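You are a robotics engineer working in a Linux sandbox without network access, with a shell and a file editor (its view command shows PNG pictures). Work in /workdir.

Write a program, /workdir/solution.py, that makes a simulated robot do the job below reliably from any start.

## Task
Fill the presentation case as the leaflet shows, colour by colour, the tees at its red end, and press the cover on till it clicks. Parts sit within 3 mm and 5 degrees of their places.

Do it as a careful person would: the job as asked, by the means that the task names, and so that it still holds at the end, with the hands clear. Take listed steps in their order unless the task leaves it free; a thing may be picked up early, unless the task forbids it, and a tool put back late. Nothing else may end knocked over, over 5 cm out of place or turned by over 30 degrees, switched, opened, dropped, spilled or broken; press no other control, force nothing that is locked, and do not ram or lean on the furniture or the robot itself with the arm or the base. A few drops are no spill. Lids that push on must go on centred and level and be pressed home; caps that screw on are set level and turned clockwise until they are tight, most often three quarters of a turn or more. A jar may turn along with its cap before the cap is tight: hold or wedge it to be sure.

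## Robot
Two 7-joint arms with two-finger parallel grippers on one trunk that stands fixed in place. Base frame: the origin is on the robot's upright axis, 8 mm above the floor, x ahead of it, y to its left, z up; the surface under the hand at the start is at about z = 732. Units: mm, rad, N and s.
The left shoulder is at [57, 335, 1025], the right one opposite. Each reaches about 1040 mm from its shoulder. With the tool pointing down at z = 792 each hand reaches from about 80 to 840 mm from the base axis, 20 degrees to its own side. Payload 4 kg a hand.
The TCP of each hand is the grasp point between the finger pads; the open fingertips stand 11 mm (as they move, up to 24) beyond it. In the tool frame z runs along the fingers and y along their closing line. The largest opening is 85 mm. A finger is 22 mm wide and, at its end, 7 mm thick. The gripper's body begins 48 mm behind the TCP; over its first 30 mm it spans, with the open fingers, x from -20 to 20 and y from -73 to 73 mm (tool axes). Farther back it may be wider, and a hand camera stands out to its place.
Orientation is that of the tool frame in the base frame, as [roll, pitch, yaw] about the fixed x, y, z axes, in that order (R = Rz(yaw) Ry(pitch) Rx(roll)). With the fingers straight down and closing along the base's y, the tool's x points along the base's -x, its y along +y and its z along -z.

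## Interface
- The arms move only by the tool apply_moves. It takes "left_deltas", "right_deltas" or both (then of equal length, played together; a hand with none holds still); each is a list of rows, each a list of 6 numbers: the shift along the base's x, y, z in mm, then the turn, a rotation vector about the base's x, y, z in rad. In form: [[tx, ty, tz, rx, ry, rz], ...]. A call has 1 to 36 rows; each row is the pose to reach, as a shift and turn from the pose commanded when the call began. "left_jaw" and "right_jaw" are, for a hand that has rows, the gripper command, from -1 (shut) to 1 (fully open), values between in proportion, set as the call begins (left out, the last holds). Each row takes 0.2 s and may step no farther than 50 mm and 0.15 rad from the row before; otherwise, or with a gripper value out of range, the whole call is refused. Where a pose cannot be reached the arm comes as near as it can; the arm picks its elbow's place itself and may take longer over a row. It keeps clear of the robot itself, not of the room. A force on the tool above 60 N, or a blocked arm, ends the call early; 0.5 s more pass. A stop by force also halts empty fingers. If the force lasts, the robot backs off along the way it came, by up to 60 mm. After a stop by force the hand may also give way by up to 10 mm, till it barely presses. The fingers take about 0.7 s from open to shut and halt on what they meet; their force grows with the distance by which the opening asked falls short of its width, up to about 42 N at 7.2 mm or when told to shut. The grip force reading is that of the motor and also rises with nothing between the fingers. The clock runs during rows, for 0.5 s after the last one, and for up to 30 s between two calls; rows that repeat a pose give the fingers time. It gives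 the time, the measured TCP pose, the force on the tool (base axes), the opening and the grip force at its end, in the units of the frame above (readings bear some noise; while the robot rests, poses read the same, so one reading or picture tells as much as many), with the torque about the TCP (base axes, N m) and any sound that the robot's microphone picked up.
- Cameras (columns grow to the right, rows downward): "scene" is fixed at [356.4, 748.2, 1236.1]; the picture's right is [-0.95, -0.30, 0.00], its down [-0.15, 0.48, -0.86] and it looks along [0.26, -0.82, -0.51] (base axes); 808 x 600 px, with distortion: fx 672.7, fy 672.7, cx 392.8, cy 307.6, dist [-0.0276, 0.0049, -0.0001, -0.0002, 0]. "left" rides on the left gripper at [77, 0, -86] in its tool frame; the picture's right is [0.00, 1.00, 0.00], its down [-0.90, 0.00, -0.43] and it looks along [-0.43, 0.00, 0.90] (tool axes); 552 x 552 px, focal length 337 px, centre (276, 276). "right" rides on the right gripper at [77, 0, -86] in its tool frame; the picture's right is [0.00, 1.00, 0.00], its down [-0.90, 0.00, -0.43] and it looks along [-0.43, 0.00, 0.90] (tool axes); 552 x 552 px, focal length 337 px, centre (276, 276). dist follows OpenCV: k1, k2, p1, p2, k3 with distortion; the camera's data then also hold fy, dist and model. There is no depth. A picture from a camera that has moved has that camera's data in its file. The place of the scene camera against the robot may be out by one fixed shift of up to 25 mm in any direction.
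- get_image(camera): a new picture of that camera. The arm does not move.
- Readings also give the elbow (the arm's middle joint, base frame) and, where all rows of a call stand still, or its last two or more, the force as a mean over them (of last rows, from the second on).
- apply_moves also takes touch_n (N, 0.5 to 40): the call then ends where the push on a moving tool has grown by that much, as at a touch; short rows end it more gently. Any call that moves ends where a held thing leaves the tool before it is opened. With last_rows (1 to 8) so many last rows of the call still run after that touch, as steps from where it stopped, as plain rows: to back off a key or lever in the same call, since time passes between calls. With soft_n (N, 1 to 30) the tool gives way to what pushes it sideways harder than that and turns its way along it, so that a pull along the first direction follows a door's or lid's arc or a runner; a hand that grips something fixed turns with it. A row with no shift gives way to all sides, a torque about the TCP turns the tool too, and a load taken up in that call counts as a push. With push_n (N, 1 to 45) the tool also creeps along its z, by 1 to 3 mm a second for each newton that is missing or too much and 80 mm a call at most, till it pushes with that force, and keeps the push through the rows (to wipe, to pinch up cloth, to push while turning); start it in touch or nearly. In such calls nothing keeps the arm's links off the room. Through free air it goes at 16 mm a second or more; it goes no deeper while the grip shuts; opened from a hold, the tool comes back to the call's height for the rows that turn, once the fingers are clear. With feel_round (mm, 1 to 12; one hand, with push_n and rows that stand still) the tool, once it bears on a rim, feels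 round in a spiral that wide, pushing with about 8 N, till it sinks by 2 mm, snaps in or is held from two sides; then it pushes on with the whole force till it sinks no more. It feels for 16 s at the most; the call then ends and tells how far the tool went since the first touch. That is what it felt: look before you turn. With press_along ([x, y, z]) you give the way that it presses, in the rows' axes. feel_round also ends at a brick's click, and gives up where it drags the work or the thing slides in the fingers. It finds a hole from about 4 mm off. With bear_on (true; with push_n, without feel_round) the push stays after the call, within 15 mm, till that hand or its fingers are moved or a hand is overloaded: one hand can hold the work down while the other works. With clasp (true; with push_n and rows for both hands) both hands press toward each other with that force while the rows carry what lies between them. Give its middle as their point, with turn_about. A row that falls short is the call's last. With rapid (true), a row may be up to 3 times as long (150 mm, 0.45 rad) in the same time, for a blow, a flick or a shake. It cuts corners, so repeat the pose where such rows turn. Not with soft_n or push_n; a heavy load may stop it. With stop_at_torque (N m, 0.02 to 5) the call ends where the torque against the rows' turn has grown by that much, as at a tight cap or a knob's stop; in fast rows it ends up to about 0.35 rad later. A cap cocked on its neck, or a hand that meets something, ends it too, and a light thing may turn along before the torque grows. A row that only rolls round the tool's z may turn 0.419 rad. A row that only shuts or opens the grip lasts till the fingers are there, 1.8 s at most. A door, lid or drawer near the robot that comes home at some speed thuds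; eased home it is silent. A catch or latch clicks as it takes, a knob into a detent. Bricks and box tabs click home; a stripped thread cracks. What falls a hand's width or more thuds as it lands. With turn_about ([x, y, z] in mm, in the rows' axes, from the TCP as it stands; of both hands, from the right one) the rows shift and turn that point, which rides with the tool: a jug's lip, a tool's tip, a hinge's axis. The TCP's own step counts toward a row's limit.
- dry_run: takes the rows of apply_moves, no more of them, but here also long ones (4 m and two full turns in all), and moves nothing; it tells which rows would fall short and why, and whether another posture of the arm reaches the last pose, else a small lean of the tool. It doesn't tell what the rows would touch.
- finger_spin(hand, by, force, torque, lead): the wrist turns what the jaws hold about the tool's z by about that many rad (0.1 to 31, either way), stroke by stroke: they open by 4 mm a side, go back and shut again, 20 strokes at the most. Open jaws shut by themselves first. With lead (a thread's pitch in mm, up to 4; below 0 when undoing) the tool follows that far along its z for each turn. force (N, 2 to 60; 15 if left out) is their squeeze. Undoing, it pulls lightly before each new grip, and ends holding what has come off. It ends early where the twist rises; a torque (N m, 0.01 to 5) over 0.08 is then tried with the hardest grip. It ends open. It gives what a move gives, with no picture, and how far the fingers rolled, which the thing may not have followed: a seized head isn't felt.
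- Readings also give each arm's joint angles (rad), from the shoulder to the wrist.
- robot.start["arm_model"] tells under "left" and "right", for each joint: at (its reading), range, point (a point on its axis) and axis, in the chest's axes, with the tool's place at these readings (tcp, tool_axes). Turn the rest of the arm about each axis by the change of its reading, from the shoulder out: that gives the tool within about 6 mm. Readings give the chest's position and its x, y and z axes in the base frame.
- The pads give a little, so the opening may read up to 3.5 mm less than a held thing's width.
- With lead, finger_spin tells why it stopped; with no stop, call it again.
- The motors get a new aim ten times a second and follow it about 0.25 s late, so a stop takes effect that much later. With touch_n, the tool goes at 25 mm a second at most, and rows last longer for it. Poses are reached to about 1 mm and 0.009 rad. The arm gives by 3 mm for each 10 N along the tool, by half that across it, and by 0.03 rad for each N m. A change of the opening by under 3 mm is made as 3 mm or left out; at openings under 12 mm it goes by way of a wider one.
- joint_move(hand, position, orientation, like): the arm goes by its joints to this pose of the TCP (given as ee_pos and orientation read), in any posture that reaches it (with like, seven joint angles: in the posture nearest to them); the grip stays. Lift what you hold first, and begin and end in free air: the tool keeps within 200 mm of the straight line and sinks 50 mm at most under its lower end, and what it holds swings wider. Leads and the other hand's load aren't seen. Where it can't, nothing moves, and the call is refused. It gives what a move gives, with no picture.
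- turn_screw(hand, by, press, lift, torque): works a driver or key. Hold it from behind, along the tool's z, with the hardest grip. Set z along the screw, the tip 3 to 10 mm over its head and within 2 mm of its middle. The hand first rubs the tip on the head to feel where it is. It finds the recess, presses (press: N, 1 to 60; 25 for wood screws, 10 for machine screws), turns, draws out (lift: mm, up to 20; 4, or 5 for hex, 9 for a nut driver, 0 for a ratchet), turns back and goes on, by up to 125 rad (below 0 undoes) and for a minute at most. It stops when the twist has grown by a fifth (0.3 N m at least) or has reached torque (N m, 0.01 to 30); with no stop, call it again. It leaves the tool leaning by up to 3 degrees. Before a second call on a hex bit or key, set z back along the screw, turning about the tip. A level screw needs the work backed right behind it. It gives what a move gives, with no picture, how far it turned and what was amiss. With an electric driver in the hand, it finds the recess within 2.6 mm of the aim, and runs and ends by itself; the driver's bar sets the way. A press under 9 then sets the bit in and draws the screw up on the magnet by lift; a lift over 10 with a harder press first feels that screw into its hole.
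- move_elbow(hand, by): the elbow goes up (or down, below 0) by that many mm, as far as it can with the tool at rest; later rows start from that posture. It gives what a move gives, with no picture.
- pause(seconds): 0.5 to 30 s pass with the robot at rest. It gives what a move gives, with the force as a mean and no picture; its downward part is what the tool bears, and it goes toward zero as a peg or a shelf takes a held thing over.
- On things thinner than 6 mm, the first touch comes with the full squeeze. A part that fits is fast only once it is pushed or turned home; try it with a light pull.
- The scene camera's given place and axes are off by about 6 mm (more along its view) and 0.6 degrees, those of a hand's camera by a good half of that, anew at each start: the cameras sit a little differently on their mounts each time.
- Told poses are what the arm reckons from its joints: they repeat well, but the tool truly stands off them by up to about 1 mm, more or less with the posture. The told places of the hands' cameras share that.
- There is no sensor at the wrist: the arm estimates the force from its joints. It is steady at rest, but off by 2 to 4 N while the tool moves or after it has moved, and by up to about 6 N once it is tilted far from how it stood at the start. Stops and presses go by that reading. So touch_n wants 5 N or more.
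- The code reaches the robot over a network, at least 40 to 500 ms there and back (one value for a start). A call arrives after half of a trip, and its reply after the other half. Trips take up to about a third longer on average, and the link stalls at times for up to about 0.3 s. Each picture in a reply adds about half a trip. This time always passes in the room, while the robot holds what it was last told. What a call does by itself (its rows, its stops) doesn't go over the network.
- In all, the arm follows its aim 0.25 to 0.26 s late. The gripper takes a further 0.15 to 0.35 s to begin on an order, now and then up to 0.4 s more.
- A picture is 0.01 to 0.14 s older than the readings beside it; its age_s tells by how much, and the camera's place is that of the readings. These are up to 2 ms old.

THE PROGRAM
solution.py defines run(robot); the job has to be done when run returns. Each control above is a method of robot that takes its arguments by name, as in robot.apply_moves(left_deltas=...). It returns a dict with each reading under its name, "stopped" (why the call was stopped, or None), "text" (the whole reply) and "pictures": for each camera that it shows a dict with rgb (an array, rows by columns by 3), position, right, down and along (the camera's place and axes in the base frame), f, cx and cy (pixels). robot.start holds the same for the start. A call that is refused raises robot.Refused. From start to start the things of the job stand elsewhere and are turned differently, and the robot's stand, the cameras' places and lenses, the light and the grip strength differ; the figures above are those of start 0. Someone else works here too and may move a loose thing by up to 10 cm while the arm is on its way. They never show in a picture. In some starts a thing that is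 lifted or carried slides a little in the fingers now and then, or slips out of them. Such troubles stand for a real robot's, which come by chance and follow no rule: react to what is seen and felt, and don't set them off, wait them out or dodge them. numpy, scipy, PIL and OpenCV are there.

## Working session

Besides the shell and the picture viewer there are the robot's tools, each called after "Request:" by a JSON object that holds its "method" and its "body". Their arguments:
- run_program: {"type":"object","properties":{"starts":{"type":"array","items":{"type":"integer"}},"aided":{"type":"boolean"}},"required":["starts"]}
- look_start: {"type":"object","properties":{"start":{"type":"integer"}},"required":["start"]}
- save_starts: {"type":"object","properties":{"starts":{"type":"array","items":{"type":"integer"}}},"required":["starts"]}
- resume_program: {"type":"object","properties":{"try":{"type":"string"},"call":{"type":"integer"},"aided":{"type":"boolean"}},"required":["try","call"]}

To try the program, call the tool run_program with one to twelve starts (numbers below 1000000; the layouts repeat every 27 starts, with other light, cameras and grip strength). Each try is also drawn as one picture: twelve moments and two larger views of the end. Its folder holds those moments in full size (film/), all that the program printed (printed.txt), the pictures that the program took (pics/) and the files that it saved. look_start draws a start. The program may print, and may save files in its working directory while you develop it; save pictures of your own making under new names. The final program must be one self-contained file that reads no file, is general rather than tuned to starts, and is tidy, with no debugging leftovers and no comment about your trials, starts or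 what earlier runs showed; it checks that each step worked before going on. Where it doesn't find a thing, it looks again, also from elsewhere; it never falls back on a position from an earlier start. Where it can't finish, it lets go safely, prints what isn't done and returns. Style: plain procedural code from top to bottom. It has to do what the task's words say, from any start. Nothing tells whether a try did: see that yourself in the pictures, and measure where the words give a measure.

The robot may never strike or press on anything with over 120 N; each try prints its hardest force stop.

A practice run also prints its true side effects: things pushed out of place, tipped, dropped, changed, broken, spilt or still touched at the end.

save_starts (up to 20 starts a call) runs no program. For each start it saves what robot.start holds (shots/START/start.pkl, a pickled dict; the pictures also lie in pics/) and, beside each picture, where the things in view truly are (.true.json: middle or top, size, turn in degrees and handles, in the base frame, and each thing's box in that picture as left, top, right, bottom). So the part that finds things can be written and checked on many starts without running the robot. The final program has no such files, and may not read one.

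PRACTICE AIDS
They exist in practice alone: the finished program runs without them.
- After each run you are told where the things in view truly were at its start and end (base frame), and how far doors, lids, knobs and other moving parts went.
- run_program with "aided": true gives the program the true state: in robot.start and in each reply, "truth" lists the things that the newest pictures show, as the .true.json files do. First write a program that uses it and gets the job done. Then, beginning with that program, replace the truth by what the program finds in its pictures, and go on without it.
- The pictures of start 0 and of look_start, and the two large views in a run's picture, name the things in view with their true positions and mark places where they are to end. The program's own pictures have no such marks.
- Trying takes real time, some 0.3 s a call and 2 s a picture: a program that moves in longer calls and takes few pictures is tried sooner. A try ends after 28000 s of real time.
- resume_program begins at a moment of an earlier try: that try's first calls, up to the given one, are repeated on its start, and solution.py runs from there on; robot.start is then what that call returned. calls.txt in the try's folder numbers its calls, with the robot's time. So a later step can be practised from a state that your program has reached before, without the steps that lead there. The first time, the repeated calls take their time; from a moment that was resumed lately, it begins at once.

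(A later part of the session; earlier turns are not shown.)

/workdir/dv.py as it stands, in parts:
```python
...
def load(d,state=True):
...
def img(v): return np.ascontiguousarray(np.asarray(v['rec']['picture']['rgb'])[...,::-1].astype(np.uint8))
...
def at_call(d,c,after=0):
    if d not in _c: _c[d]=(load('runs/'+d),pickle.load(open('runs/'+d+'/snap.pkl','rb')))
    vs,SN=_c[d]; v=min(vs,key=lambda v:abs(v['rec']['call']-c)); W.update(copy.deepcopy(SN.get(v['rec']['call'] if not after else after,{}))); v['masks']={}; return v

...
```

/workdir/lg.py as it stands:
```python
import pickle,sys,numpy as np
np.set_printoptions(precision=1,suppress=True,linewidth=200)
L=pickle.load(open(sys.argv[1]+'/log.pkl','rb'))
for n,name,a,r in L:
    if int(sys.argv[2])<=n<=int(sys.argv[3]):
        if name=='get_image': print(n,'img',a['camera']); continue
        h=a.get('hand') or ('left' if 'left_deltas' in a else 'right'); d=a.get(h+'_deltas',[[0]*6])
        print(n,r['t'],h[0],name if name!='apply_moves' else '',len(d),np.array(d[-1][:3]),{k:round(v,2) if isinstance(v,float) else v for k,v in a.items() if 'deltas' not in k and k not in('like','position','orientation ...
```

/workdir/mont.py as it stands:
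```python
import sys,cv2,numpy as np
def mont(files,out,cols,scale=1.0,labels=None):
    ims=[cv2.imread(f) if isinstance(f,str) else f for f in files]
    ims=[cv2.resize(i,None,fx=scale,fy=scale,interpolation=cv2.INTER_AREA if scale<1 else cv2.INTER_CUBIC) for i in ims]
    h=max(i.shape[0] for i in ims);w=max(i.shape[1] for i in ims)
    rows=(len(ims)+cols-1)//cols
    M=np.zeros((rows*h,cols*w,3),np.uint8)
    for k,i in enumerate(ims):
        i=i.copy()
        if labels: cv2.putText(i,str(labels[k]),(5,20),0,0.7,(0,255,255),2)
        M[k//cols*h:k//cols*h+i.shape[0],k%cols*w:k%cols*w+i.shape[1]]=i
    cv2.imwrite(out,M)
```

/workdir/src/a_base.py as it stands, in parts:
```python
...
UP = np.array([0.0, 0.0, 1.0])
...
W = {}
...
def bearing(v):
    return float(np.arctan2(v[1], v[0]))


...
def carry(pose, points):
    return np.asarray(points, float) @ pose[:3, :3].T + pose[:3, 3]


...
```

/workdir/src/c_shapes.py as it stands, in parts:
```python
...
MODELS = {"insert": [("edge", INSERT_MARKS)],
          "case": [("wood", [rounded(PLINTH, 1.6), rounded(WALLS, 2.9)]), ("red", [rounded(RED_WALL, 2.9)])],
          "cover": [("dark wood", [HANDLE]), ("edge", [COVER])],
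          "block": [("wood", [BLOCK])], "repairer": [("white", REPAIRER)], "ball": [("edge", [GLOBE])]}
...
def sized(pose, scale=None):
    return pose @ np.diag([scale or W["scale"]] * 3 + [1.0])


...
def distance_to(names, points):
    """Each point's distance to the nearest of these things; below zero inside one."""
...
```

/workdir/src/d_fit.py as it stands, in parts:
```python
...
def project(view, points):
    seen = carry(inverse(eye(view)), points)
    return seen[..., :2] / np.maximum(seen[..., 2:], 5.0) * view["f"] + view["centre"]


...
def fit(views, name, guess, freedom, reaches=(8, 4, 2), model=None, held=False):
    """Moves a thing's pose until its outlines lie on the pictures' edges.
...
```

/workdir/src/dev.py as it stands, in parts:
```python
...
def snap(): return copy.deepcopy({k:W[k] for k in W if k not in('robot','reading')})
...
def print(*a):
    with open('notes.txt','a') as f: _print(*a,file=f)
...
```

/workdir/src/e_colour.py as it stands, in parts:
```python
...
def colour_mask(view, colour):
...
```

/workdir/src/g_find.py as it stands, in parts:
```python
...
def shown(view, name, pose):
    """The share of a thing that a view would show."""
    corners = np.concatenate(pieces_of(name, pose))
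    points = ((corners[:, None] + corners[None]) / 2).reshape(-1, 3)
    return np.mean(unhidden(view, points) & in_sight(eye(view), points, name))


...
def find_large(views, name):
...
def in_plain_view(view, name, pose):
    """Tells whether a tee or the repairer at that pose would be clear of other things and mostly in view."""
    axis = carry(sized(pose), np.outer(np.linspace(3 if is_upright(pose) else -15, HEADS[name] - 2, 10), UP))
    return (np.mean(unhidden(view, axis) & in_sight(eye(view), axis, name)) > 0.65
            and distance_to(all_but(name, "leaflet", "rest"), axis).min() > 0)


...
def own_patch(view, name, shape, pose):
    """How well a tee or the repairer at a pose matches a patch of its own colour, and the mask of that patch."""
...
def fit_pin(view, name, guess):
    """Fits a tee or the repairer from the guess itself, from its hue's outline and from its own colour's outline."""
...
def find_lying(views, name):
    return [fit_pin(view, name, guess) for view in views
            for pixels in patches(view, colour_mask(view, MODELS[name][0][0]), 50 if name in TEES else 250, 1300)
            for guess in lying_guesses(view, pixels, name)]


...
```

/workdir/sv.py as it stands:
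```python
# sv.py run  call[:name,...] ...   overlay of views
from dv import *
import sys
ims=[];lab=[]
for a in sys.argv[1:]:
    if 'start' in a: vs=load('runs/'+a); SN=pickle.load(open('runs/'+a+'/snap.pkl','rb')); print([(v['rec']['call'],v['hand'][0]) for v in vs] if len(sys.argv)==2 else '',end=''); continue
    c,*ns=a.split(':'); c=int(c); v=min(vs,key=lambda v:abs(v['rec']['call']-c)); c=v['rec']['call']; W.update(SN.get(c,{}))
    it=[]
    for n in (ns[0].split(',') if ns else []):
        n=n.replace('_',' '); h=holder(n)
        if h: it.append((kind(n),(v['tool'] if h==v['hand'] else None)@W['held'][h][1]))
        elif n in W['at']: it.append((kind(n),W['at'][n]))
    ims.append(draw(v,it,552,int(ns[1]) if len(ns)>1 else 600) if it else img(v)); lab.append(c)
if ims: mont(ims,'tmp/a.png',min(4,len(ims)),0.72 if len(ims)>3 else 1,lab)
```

View /workdir/tmp/a.png

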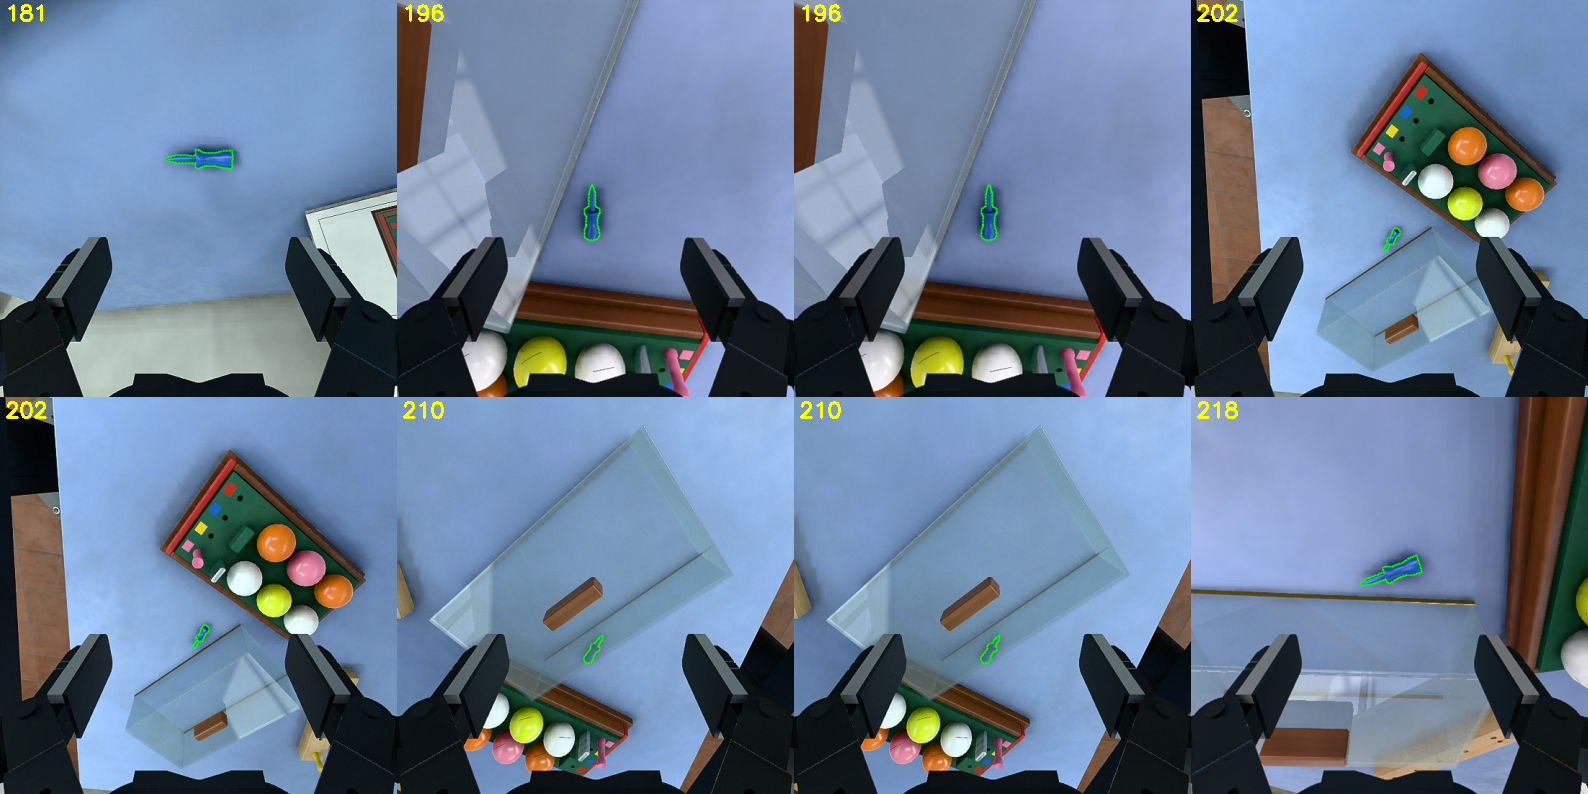

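```bash
cd /workdir && cat > track.py <<'E'
from dv import *
import sys
d=sys.argv[1]; name=sys.argv[2]; tn=sys.argv[3]
vs=load('runs/'+d); SN=pickle.load(open('runs/'+d+'/snap.pkl','rb'))
last=None
for v in vs:
    c=v['rec']['call']; P=SN.get(c,{}).get('at',{}).get(name)
    t=[x for x in (v['rec']['truth'] or []) if tn in x['name']]
    s=(None if P is None else (tuple(np.round(P[:3,3])),round(np.degrees(bearing(P[:3,0])))), [(tuple(np.round(x['centre'])),x.get('turn',x.get('turned'))) for x in t])
    if s!=last: print(c,v['hand'],str(s).replace('np.float64','')); last=s
E
./py track.py 028_start115 cover cover | head -60
```

```text
5 right (None, [(((563.0), (-292.0), (779.0)), None)])
16 left ((((558.0), (-291.0), (746.0)), -125), [(((563.0), (-292.0), (779.0)), None)])
30 left ((((560.0), (-291.0), (737.0)), -125), [(((563.0), (-292.0), (779.0)), None)])
67 right ((((560.0), (-291.0), (737.0)), -125), [(((520.0), (-246.0), (779.0)), None)])
196 left ((((560.0), (-291.0), (737.0)), -125), [(((525.0), (-249.0), (779.0)), None)])
202 right ((((560.0), (-291.0), (737.0)), -125), [(((520.0), (-249.0), (779.0)), None)])
210 right ((((517.0), (-249.0), (734.0)), -128), [(((517.0), (-248.0), (779.0)), None)])
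213 right ((((516.0), (-248.0), (734.0)), -128), [(((517.0), (-248.0), (779.0)), None)])
272 right ((((517.0), (-249.0), (734.0)), -128), [(((517.0), (-248.0), (779.0)), None)])
326 right (None, [(((526.0), (-10.0), (865.0)), None)])
```

```bash
cd /workdir && cat > tmp/x.py <<'E'
from dv import *
v=at_call('028_start115',202)
print(shown(v,'cover',W['at']['cover']))
t=time.time(); P=find_large([v],'cover'); print(None if P is None else P[:3,3],time.time()-t)
for c in (50,52,54,56,58,60,62,64,67,72):
    v=at_call('028_start115',c); print(v['rec']['call'],v['hand'],v['tool'][:3,3],round(shown(v,'cover',W['at']['cover']),2),[x['centre'] for x in v['rec']['truth'] if 'cover' in x['name']])
E
./py tmp/x.py; ./py lg.py runs/028_start122 178 205; ./py track.py 028_start122 "blue tee" blue; ./py lg.py runs/028_start116 177 195;  ./py track.py 028_start116 cover cover; ./py track.py 028_start116 "blue tee" blue; ./py track.py 028_start113 "red tee" "red c"
```

```text
0.4140625
[ 519.18 -248.49  733.82] 2.215224027633667
50 left [478.1  18.3 854.5] 0.0 [[563.0, -292.0, 779.0]]
53 right [433.9 -52.7 936.7] 0.18 [[563.0, -292.0, 779.0]]
53 right [433.9 -52.7 936.7] 0.18 [[563.0, -292.0, 779.0]]
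55 right [495.8  84.5 901.1] 0.0 [[563.0, -292.0, 779.0]]
57 right [488.9  29.8 843. ] 0.16 [[563.0, -292.0, 779.0]]
59 right [507.7 -17.8 883.1] 0.0 [[563.0, -292.0, 779.0]]
61 right [583.3   9.7 882.4] 0.02 [[563.0, -292.0, 779.0]]
63 right [504.   69.6 882.8] 0.0 [[563.0, -292.0, 779.0]]
67 right [ 722.6 -172.4  864.3] 0.29 [[520.0, -246.0, 779.0]]
73 right [461.8 -24.2 858.8] 0.01 [[520.0, -246.0, 779.0]]
178 img right
179 397.6 r  18 [  31.8 -249.5  -60.2] {'right_jaw': 1.0} [704.8, -226.9, 809.9] F [1.1, 1.7, 1.9] w 85.2 0.0 
180 img right
181 401.7 r  12 [-43.1 148.7 155.5] {'right_jaw': 1.0} [661.5, -77.3, 965.3] F [0.4, -0.9, 2.4] w 85.2 0.1 
182 img right
183 408.2 r  12 [  41.9 -150.1 -155.2] {'right_jaw': 1.0} [703.3, -228.3, 809.8] F [0.4, -0.2, 1.2] w 85.2 0.0 
184 img right
185 414.1 r  21 [  25.9 -115.3   95.6] {'right_jaw': 1.0} [729.1, -343.6, 905.8] F [0.4, 1.6, -0.2] w 85.2 0.1 
186 img right
187 420.2 r  22 [-105.6   73.4   29.6] {'right_jaw': 1.0} [623.7, -270.5, 935.5] F [2.3, 0.2, 0.6] w 85.2 0.0 
188 423.4 r  12 [-57.3  40.   -0.1] {'right_jaw': 1.0} [566.1, -230.7, 934.8] F [2.9, 0.4, 0.9] w 85.2 0.0 
189 img right
190 431.1 r  20 [ 138.3    4.  -124.7] {'right_jaw': 1.0} [704.5, -226.1, 810.0] F [0.7, 1.2, 0.6] w 85.2 0.1 
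191 img right
192 433.6 r  5 [ -0.3  -1.2 -33.9] {'right_jaw': 0.27} [704.5, -227.6, 776.6] F [-0.6, 0.0, 0.6] w 54.0 0.0 
193 437.7 r  17 [ -0.3   0.3 -31.5] {'touch_n': 6.0} [704.4, -227.3, 750.5] F [0.0, 1.9, 2.0] w 54.0 0.4 stopped in row 17 (right hand): the force on the tool changed by as much as was asked; the commanded pose now lies on the row's line, as far along as the tool got
194 439.9 r  4 [0. 0. 0.] {'right_jaw': -1.0} [704.9, -227.0, 752.3] F [1.3, 1.0, 3.9] w 42.9 43.4 
195 442.1 r  7 [ 0.  0. 26.] {} [704.9, -227.2, 776.3] F [0.0, 0.3, 0.6] w 42.9 43.2 
196 446.8 r  19 [-301.5   98.     6. ] {} [402.9, -128.6, 781.5] F [2.3, 0.0, 1.0] w 42.9 43.6 
197 450.4 r  17 [  0.5  -0.6 -39.2] {'touch_n': 6.0} [403.4, -129.7, 752.5] F [-1.1, 0.5, 1.6] w 42.9 43.7 stopped in row 14 (right hand): the force on the tool changed by as much as was asked; the commanded pose now lies on the row's line, as far along as the tool got
198 452.4 r  4 [0. 0. 0.] {'right_jaw': 0.27} [403.5, -129.7, 752.5] F [-0.9, 0.3, 1.0] w 54.3 0.1 
199 454.7 r  8 [ 0.  0. 60.] {} [403.3, -129.3, 812.3] F [-1.2, -0.3, 0.3] w 54.3 0.1 
200 458.6 r  15 [  -3.3 -370.7  187.3] {} [399.8, -500.6, 999.9] F [-1.7, 2.0, 1.0] w 54.3 0.1 
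201 463.4 l  20 [ -12.5 -628.6 -185.4] {'left_jaw': 1.0} [387.3, -128.2, 813.5] F [0.4, -0.6, 0.2] w 85.2 0.1 
202 img left
203 466.2 l  5 [  0.1  -0.4 -33.1] {'left_jaw': -0.63} [387.5, -129.5, 781.6] F [0.1, 0.2, 0.1] w 15.9 0.1 
204 470.5 l  18 [ -0.1   0.9 -32.2] {'touch_n': 6.0} [387.2, -128.2, 754.1] F [-0.6, 0.1, 0.1] w 15.9 0.0 stopped in row 17 (left hand): the force on the tool changed by as much as was asked; the commanded pose now lies on the row's line, as far along as the tool got
205 472.7 l  4 [0. 0. 0.] {'left_jaw': -1.0} [387.2, -128.4, 754.1] F [-0.6, 0.1, 0.1] w 4.8 40.7 
3 right (None, [(((704.0), (-227.0), (736.0)), None)])
28 left ((((703.0), (-222.0), (735.0)), -35), [(((704.0), (-227.0), (736.0)), None)])
65 right ((((703.0), (-226.0), (735.0)), -35), [(((704.0), (-227.0), (736.0)), None)])
182 right ((((702.0), (-226.0), (735.0)), -35), [(((704.0), (-227.0), (736.0)), None)])
189 right ((((703.0), (-226.0), (735.0)), -35), [(((704.0), (-227.0), (736.0)), None)])
202 left ((((401.0), (-130.0), (736.0)), -5), [(((403.0), (-130.0), (736.0)), None)])
212 right (None, [(((360.0), (-3.0), (807.0)), None)])
221 right (None, [(((674.0), (-28.0), (816.0)), None)])
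227 right ((((674.0), (-28.0), (763.0)), 2), [(((674.0), (-28.0), (765.0)), None)])
235 right ((((674.0), (-29.0), (763.0)), 2), [(((674.0), (-28.0), (765.0)), None)])
241 right ((((674.0), (-28.0), (763.0)), 2), [(((675.0), (-28.0), (765.0)), None)])
261 left ((((675.0), (-29.0), (762.0)), 2), [(((675.0), (-28.0), (765.0)), None)])
267 left ((((674.0), (-29.0), (762.0)), 2), [(((675.0), (-28.0), (765.0)), None)])
269 left ((((674.0), (-28.0), (763.0)), 2), [(((675.0), (-28.0), (765.0)), None)])
177 img right
178 394.3 r  16 [ -25.7 -478.7  127.3] {} [399.6, -500.2, 1018.3] F [-0.6, 0.9, -0.9] w 85.2 0.0 
179 399.7 l  22 [ 207.9 -695.6 -180.5] {'left_jaw': 1.0} [607.6, -195.5, 837.4] F [1.2, -0.3, 1.7] w 85.2 0.0 
180 img left
181 408.5 l  22 [-207.6  695.5  181.2] {} [400.0, 500.1, 1018.7] F [1.7, 0.3, 1.2] w 85.2 0.0 
182 412.4 r  15 [ 200.6  310.3 -189.2] {'right_jaw': 1.0} [600.7, -189.4, 828.5] F [-1.3, 0.7, -0.4] w 85.2 0.1 
183 img right
184 414.9 r  5 [  0.3   0.3 -33.7] {'right_jaw': 0.29} [601.2, -189.6, 795.0] F [-1.6, 1.0, -1.3] w 55.2 0.0 
185 418.9 r  17 [ -0.2   0.5 -31.2] {'touch_n': 6.0} [600.6, -189.1, 768.8] F [-2.4, 0.0, 1.8] w 55.2 0.2 stopped in row 16 (right hand): the force on the tool changed by as much as was asked; the commanded pose now lies on the row's line, as far along as the tool got
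186 421.0 r  4 [0. 0. 0.] {'right_jaw': -1.0} [601.3, -189.1, 770.9] F [-1.7, -1.0, 3.9] w 43.9 39.4 
187 423.2 r  7 [ 0.  0. 26.] {} [600.9, -188.9, 795.0] F [-1.0, -0.1, -1.3] w 43.9 39.5 
188 427.4 r  16 [-230.3   61.9    5.9] {} [370.1, -126.8, 800.2] F [-0.8, -0.1, 0.1] w 43.9 39.9 
189 431.1 r  17 [  0.5  -0.2 -39.3] {'touch_n': 6.0} [370.6, -127.0, 771.1] F [-0.7, -0.6, 0.9] w 43.9 39.2 stopped in row 14 (right hand): the force on the tool changed by as much as was asked; the commanded pose now lies on the row's line, as far along as the tool got
190 433.1 r  4 [0. 0. 0.] {'right_jaw': 0.29} [370.7, -127.1, 771.1] F [-0.6, -0.6, 0.6] w 55.6 0.0 
191 435.6 r  8 [ 0.  0. 60.] {} [370.8, -127.4, 830.8] F [0.5, 0.1, -0.9] w 55.6 0.1 
192 439.5 r  15 [  29.2 -372.6  187.8] {} [399.9, -499.8, 1018.6] F [-1.3, 0.9, -0.9] w 55.6 0.1 
193 444.8 l  21 [ -27.9 -642.4 -185.3] {'left_jaw': 1.0} [372.0, -142.9, 833.7] F [0.3, 0.5, 1.0] w 85.2 0.0 
194 img left
195 447.2 l  5 [  0.2  -0.7 -34.3] {'left_jaw': -0.62} [372.5, -143.4, 798.9] F [0.4, 0.2, 1.7] w 16.1 0.0 
3 right (None, [(((459.0), (-281.0), (794.0)), None)])
14 left ((((455.0), (-278.0), (767.0)), -116), [(((459.0), (-281.0), (794.0)), None)])
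28 left ((((460.0), (-280.0), (752.0)), -116), [(((459.0), (-281.0), (794.0)), None)])
266 right ((((458.0), (-282.0), (749.0)), -116), [(((459.0), (-281.0), (794.0)), None)])
272 right (None, [(((515.0), (1.0), (881.0)), None)])
3 right (None, [(((601.0), (-189.0), (755.0)), None)])
28 left ((((604.0), (-189.0), (755.0)), 96), [(((601.0), (-189.0), (755.0)), None)])
180 left ((((601.0), (-191.0), (755.0)), 96), [(((601.0), (-189.0), (755.0)), None)])
194 left ((((370.0), (-130.0), (755.0)), -178), [(((370.0), (-127.0), (755.0)), None)])
204 right (None, [(((540.0), (178.0), (825.0)), None)])
213 right (None, [(((436.0), (30.0), (834.0)), None)])
219 right ((((435.0), (29.0), (783.0)), 168), [(((436.0), (30.0), (785.0)), None)])
234 right ((((436.0), (29.0), (783.0)), 168), [(((436.0), (30.0), (785.0)), None)])
255 left ((((435.0), (30.0), (782.0)), 168), [(((436.0), (30.0), (785.0)), None)])
263 left ((((436.0), (30.0), (783.0)), 168), [(((436.0), (30.0), (785.0)), None)])
272 right ((((436.0), (29.0), (783.0)), 168), [(((436.0), (30.0), (785.0)), None)])
5 right (None, [(((751.0), (-417.0), (754.0)), None)])
30 left ((((748.0), (-409.0), (754.0)), 145), [(((751.0), (-417.0), (754.0)), None)])
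173 right ((((750.0), (-417.0), (754.0)), 145), [(((751.0), (-417.0), (754.0)), None)])
237 right ((((759.0), (-480.0), (754.0)), 137), [(((760.0), (-480.0), (754.0)), None)])
250 right ((((497.0), (-150.0), (754.0)), -174), [(((498.0), (-149.0), (754.0)), None)])
259 left (None, [(((435.0), (-21.0), (823.0)), None)])
268 left (None, [(((644.0), (18.0), (829.0)), None)])
274 left ((((644.0), (19.0), (780.0)), 103), [(((645.0), (18.0), (780.0)), None)])
285 right ((((644.0), (18.0), (780.0)), 103), [(((645.0), (18.0), (780.0)), None)])
```

```bash
cd /workdir && cat > tmp/x.py <<'E'
from dv import *
for c,prev in ((180,178),(184,182),(191,189)):
    v=at_call('028_start122',c,c-1); n='blue tee'; P=W['at'][n]
    print(c,fit_pin(v,n,P)[1],in_plain_view(v,n,P),W['at']['block'][:3,3],[round(s,2) for _,s in find_lying([v],n)], distance_to(['block'],carry(sized(P), np.outer(np.linspace(-15, 22, 10), UP))))
E
./py tmp/x.py; ./py sv.py 028_start122 180:blue_tee,block:40 184:blue_tee:40 186:blue_tee,block 191:blue_tee:40
```

```text
180 0.48373421197144423 True [ 684.01 -342.06  729.57] [np.float64(0.32), np.float64(0.28)] [13.77 11.18  8.72  7.52  8.32 10.68 13.72 16.79 19.85 22.92]
184 0.48442218739248444 True [ 683.65 -342.68  729.57] [np.float64(0.32), np.float64(0.34)] [14.09 11.58  9.07  7.46  7.82  9.94 12.95 16.07 19.2  22.32]
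191 0.5091019283746556 True [ 684.33 -342.71  729.57] [np.float64(0.27), np.float64(0.28)] [14.92 12.35  9.84  8.33  8.62 10.56 13.43 16.51 19.58 22.66]
```

View /workdir/tmp/a.png

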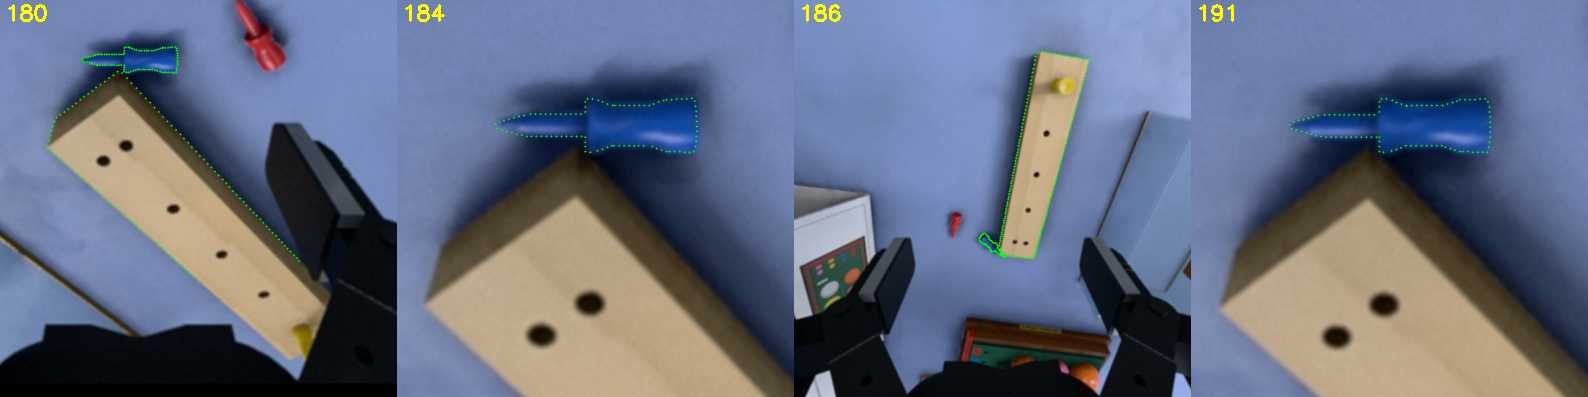

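```bash
cd /workdir && cat both.sh && cat > tmp/x.py <<'E'
from dv import *
ims=[]
for c in (180,191):
    v=at_call('028_start122',c,c-1); n='blue tee'; P=W['at'][n]; sh=MODELS[n][0][1]
    Q,s=fit([v],n,P,[0,5,5,0.2,0,0],(3,2),[('edge',sh)])
    m,p=own_patch(v,n,sh,Q); print(s,m,W['table colour'])
    u=project(v,Q[:3,3]).astype(int); S=np.s_[u[1]-60:u[1]+60,u[0]-60:u[0]+60]
    ims+=[cv2.resize(x[S],None,fx=3,fy=3,interpolation=0) for x in (img(v),np.dstack([colour_mask(v,'blue')*255]*3),np.dstack([p*255]*3))]
    print(v['rgb'][u[1]-30:u[1]+40:4,u[0]+30].astype(int).tolist())
mont(ims,'tmp/a.png',3,1)
E
./py tmp/x.py
```

```text
(python3 t16.py $1 runs/018* runs/019_start{5,6} > /tmp/o1 2>&1 &  python3 t16.py $1 runs/019_start{8,1?,2?} > /tmp/o2 2>&1; wait); cat /tmp/o1 /tmp/o2
0.8811881188118812 0.5484931506849315 {'right': array([112.49, 131.14, 173.44], dtype=float32), 'left': array([177.72, 178.82, 217.68], dtype=float32)}
[[111, 131, 178], [105, 124, 169], [80, 96, 136], [46, 61, 96], [21, 35, 67], [11, 38, 83], [5, 49, 114], [15, 68, 150], [41, 87, 175], [84, 114, 196], [25, 50, 104], [17, 29, 56], [23, 36, 61], [32, 44, 72], [36, 49, 77], [33, 45, 74], [24, 36, 63], [17, 28, 51]]
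0.94 0.5408388520971302 {'right': array([112.49, 131.14, 173.44], dtype=float32), 'left': array([177.72, 178.82, 217.68], dtype=float32)}
[[106, 126, 172], [103, 120, 165], [81, 97, 136], [47, 63, 96], [21, 35, 67], [11, 36, 79], [4, 47, 111], [12, 63, 141], [30, 77, 162], [91, 118, 192], [26, 52, 109], [16, 30, 55], [22, 34, 59], [33, 44, 71], [37, 50, 77], [32, 43, 69], [23, 34, 59], [17, 27, 49]]
```

View /workdir/tmp/a.png

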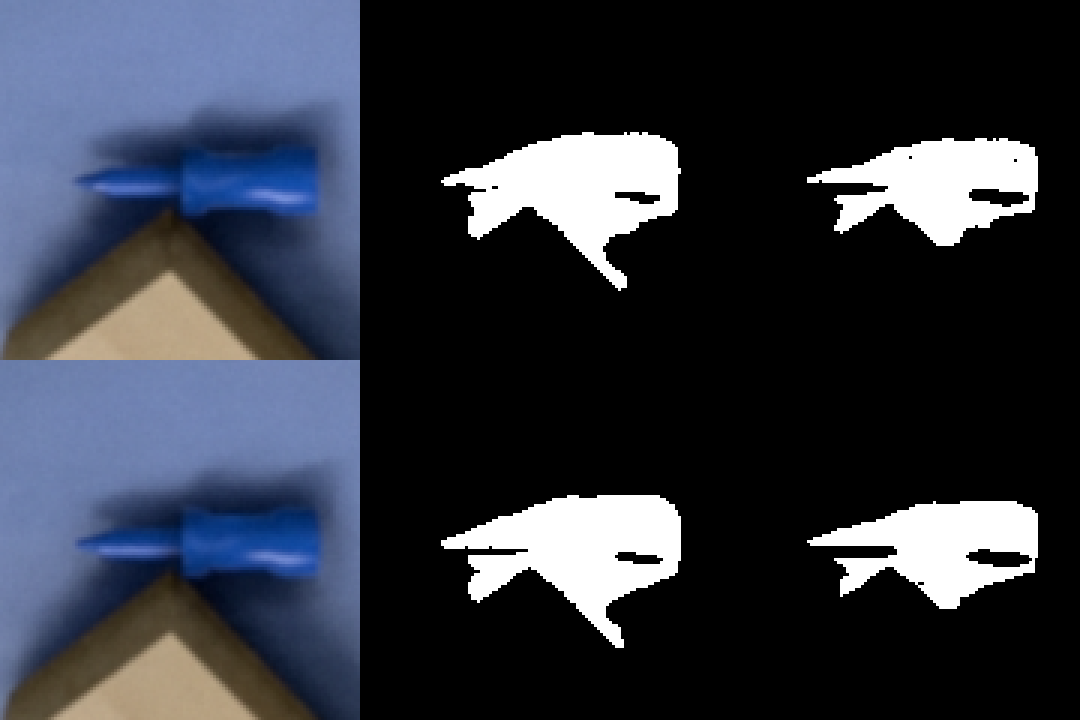

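```bash
cd /workdir && cat t16.py; nproc; (time bash both.sh tees) > tmp/tees_before.txt 2>&1; tail -40 tmp/tees_before.txt
```

```text
# find from scratch in every view: hits, misses, false finds
from dv import *
import sys,collections
C=collections.Counter(); bad=[]; low=[]
names=[n.replace('_',' ') for n in sys.argv[1].split(',')] if sys.argv[1]!='tees' else TEES
for d in sys.argv[2:]:
    vs=load(d); SN=pickle.load(open(d+'/snap.pkl','rb'))
    for v in vs:
        c=v['rec']['call']; W.update(copy.deepcopy(SN[max(c,28)]))
        if holder('cover') or holder('insert') or 'snap' in W['heard'] or c>290 or OTHER[v['hand']] in W['held']: continue
        t=v['rec']['truth'] or []; t=t.get('things',[]) if isinstance(t,dict) else t
        for n in names:
            if holder(n) or not is_calibrated(v['hand']): continue
            tn={'repairer':'pitch mark repairer','cover':'clear cover','block':'tee block'}.get(n) or (n.split()[0]+' lake ball' if 'ball' in n else n.replace(' ',' castle '))
            x=[x for x in t if x['name']==tn]; mid=UP*((HEADS[n]-20)/2 if n in HEADS else {'cover':45.4,'block':12}.get(n,0))
            old=W['at'].pop(n,None); P=find([v],n)
            if old is not None: W['at'][n]=old
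            vis=False
            if old is not None and x and min(norm(carry(sized(old),mid)-y['centre']) for y in x)<8:
                vis=(in_plain_view(v,n,old) if n in HEADS else shown(v,n,old)>(0.6 if 'ball' in n else 0.8)) and unit(eye(v)[:3,3]-old[:3,3])[2]>0.75
            if P is None:
                C[n,'miss']+=int(vis)
                if vis: low.append('%s:%d:%s'%(d[5:].replace('start',''),c,n[:3]))
            elif x and min(norm(carry(sized(P),mid)-y['centre']) for y in x)<6 and (old is None or norm((old-P)[:3,3])>30 or old[:3,2]@P[:3,2]>0.9): C[n,'hit']+=1
            else: C[n,'false']+=1; bad.append((d[5:],c,n,is_upright(P),P[:3,3].round(),bool(vis)))
            if n in ORDER[1:-1] and is_seated('insert') and not is_seated(n) and refit(v,n,seat(n)) is not None: C[n,'empty']+=1; bad.append((d[5:],c,n,'EMPTY SEAT'))
        v['masks']={}
print(sorted(C.items())); print(low[:14])
for b in bad[::max(1,len(bad)//10)]: print(*b)
2
[(('blue tee', 'hit'), 86), (('blue tee', 'miss'), 0), (('pink tee', 'hit'), 89), (('pink tee', 'miss'), 0), (('red tee', 'hit'), 70), (('red tee', 'miss'), 1), (('yellow tee', 'false'), 1), (('yellow tee', 'hit'), 72), (('yellow tee', 'miss'), 0)]
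['018_2:28:red']
018_start17 61 yellow tee False [ 755. -401.  777.] False
[(('blue tee', 'hit'), 122), (('blue tee', 'miss'), 0), (('pink tee', 'hit'), 96), (('pink tee', 'miss'), 0), (('red tee', 'hit'), 64), (('red tee', 'miss'), 0), (('yellow tee', 'hit'), 61), (('yellow tee', 'miss'), 0)]
[]

real	8m29.628s
user	16m45.652s
sys	0m1.883s
```

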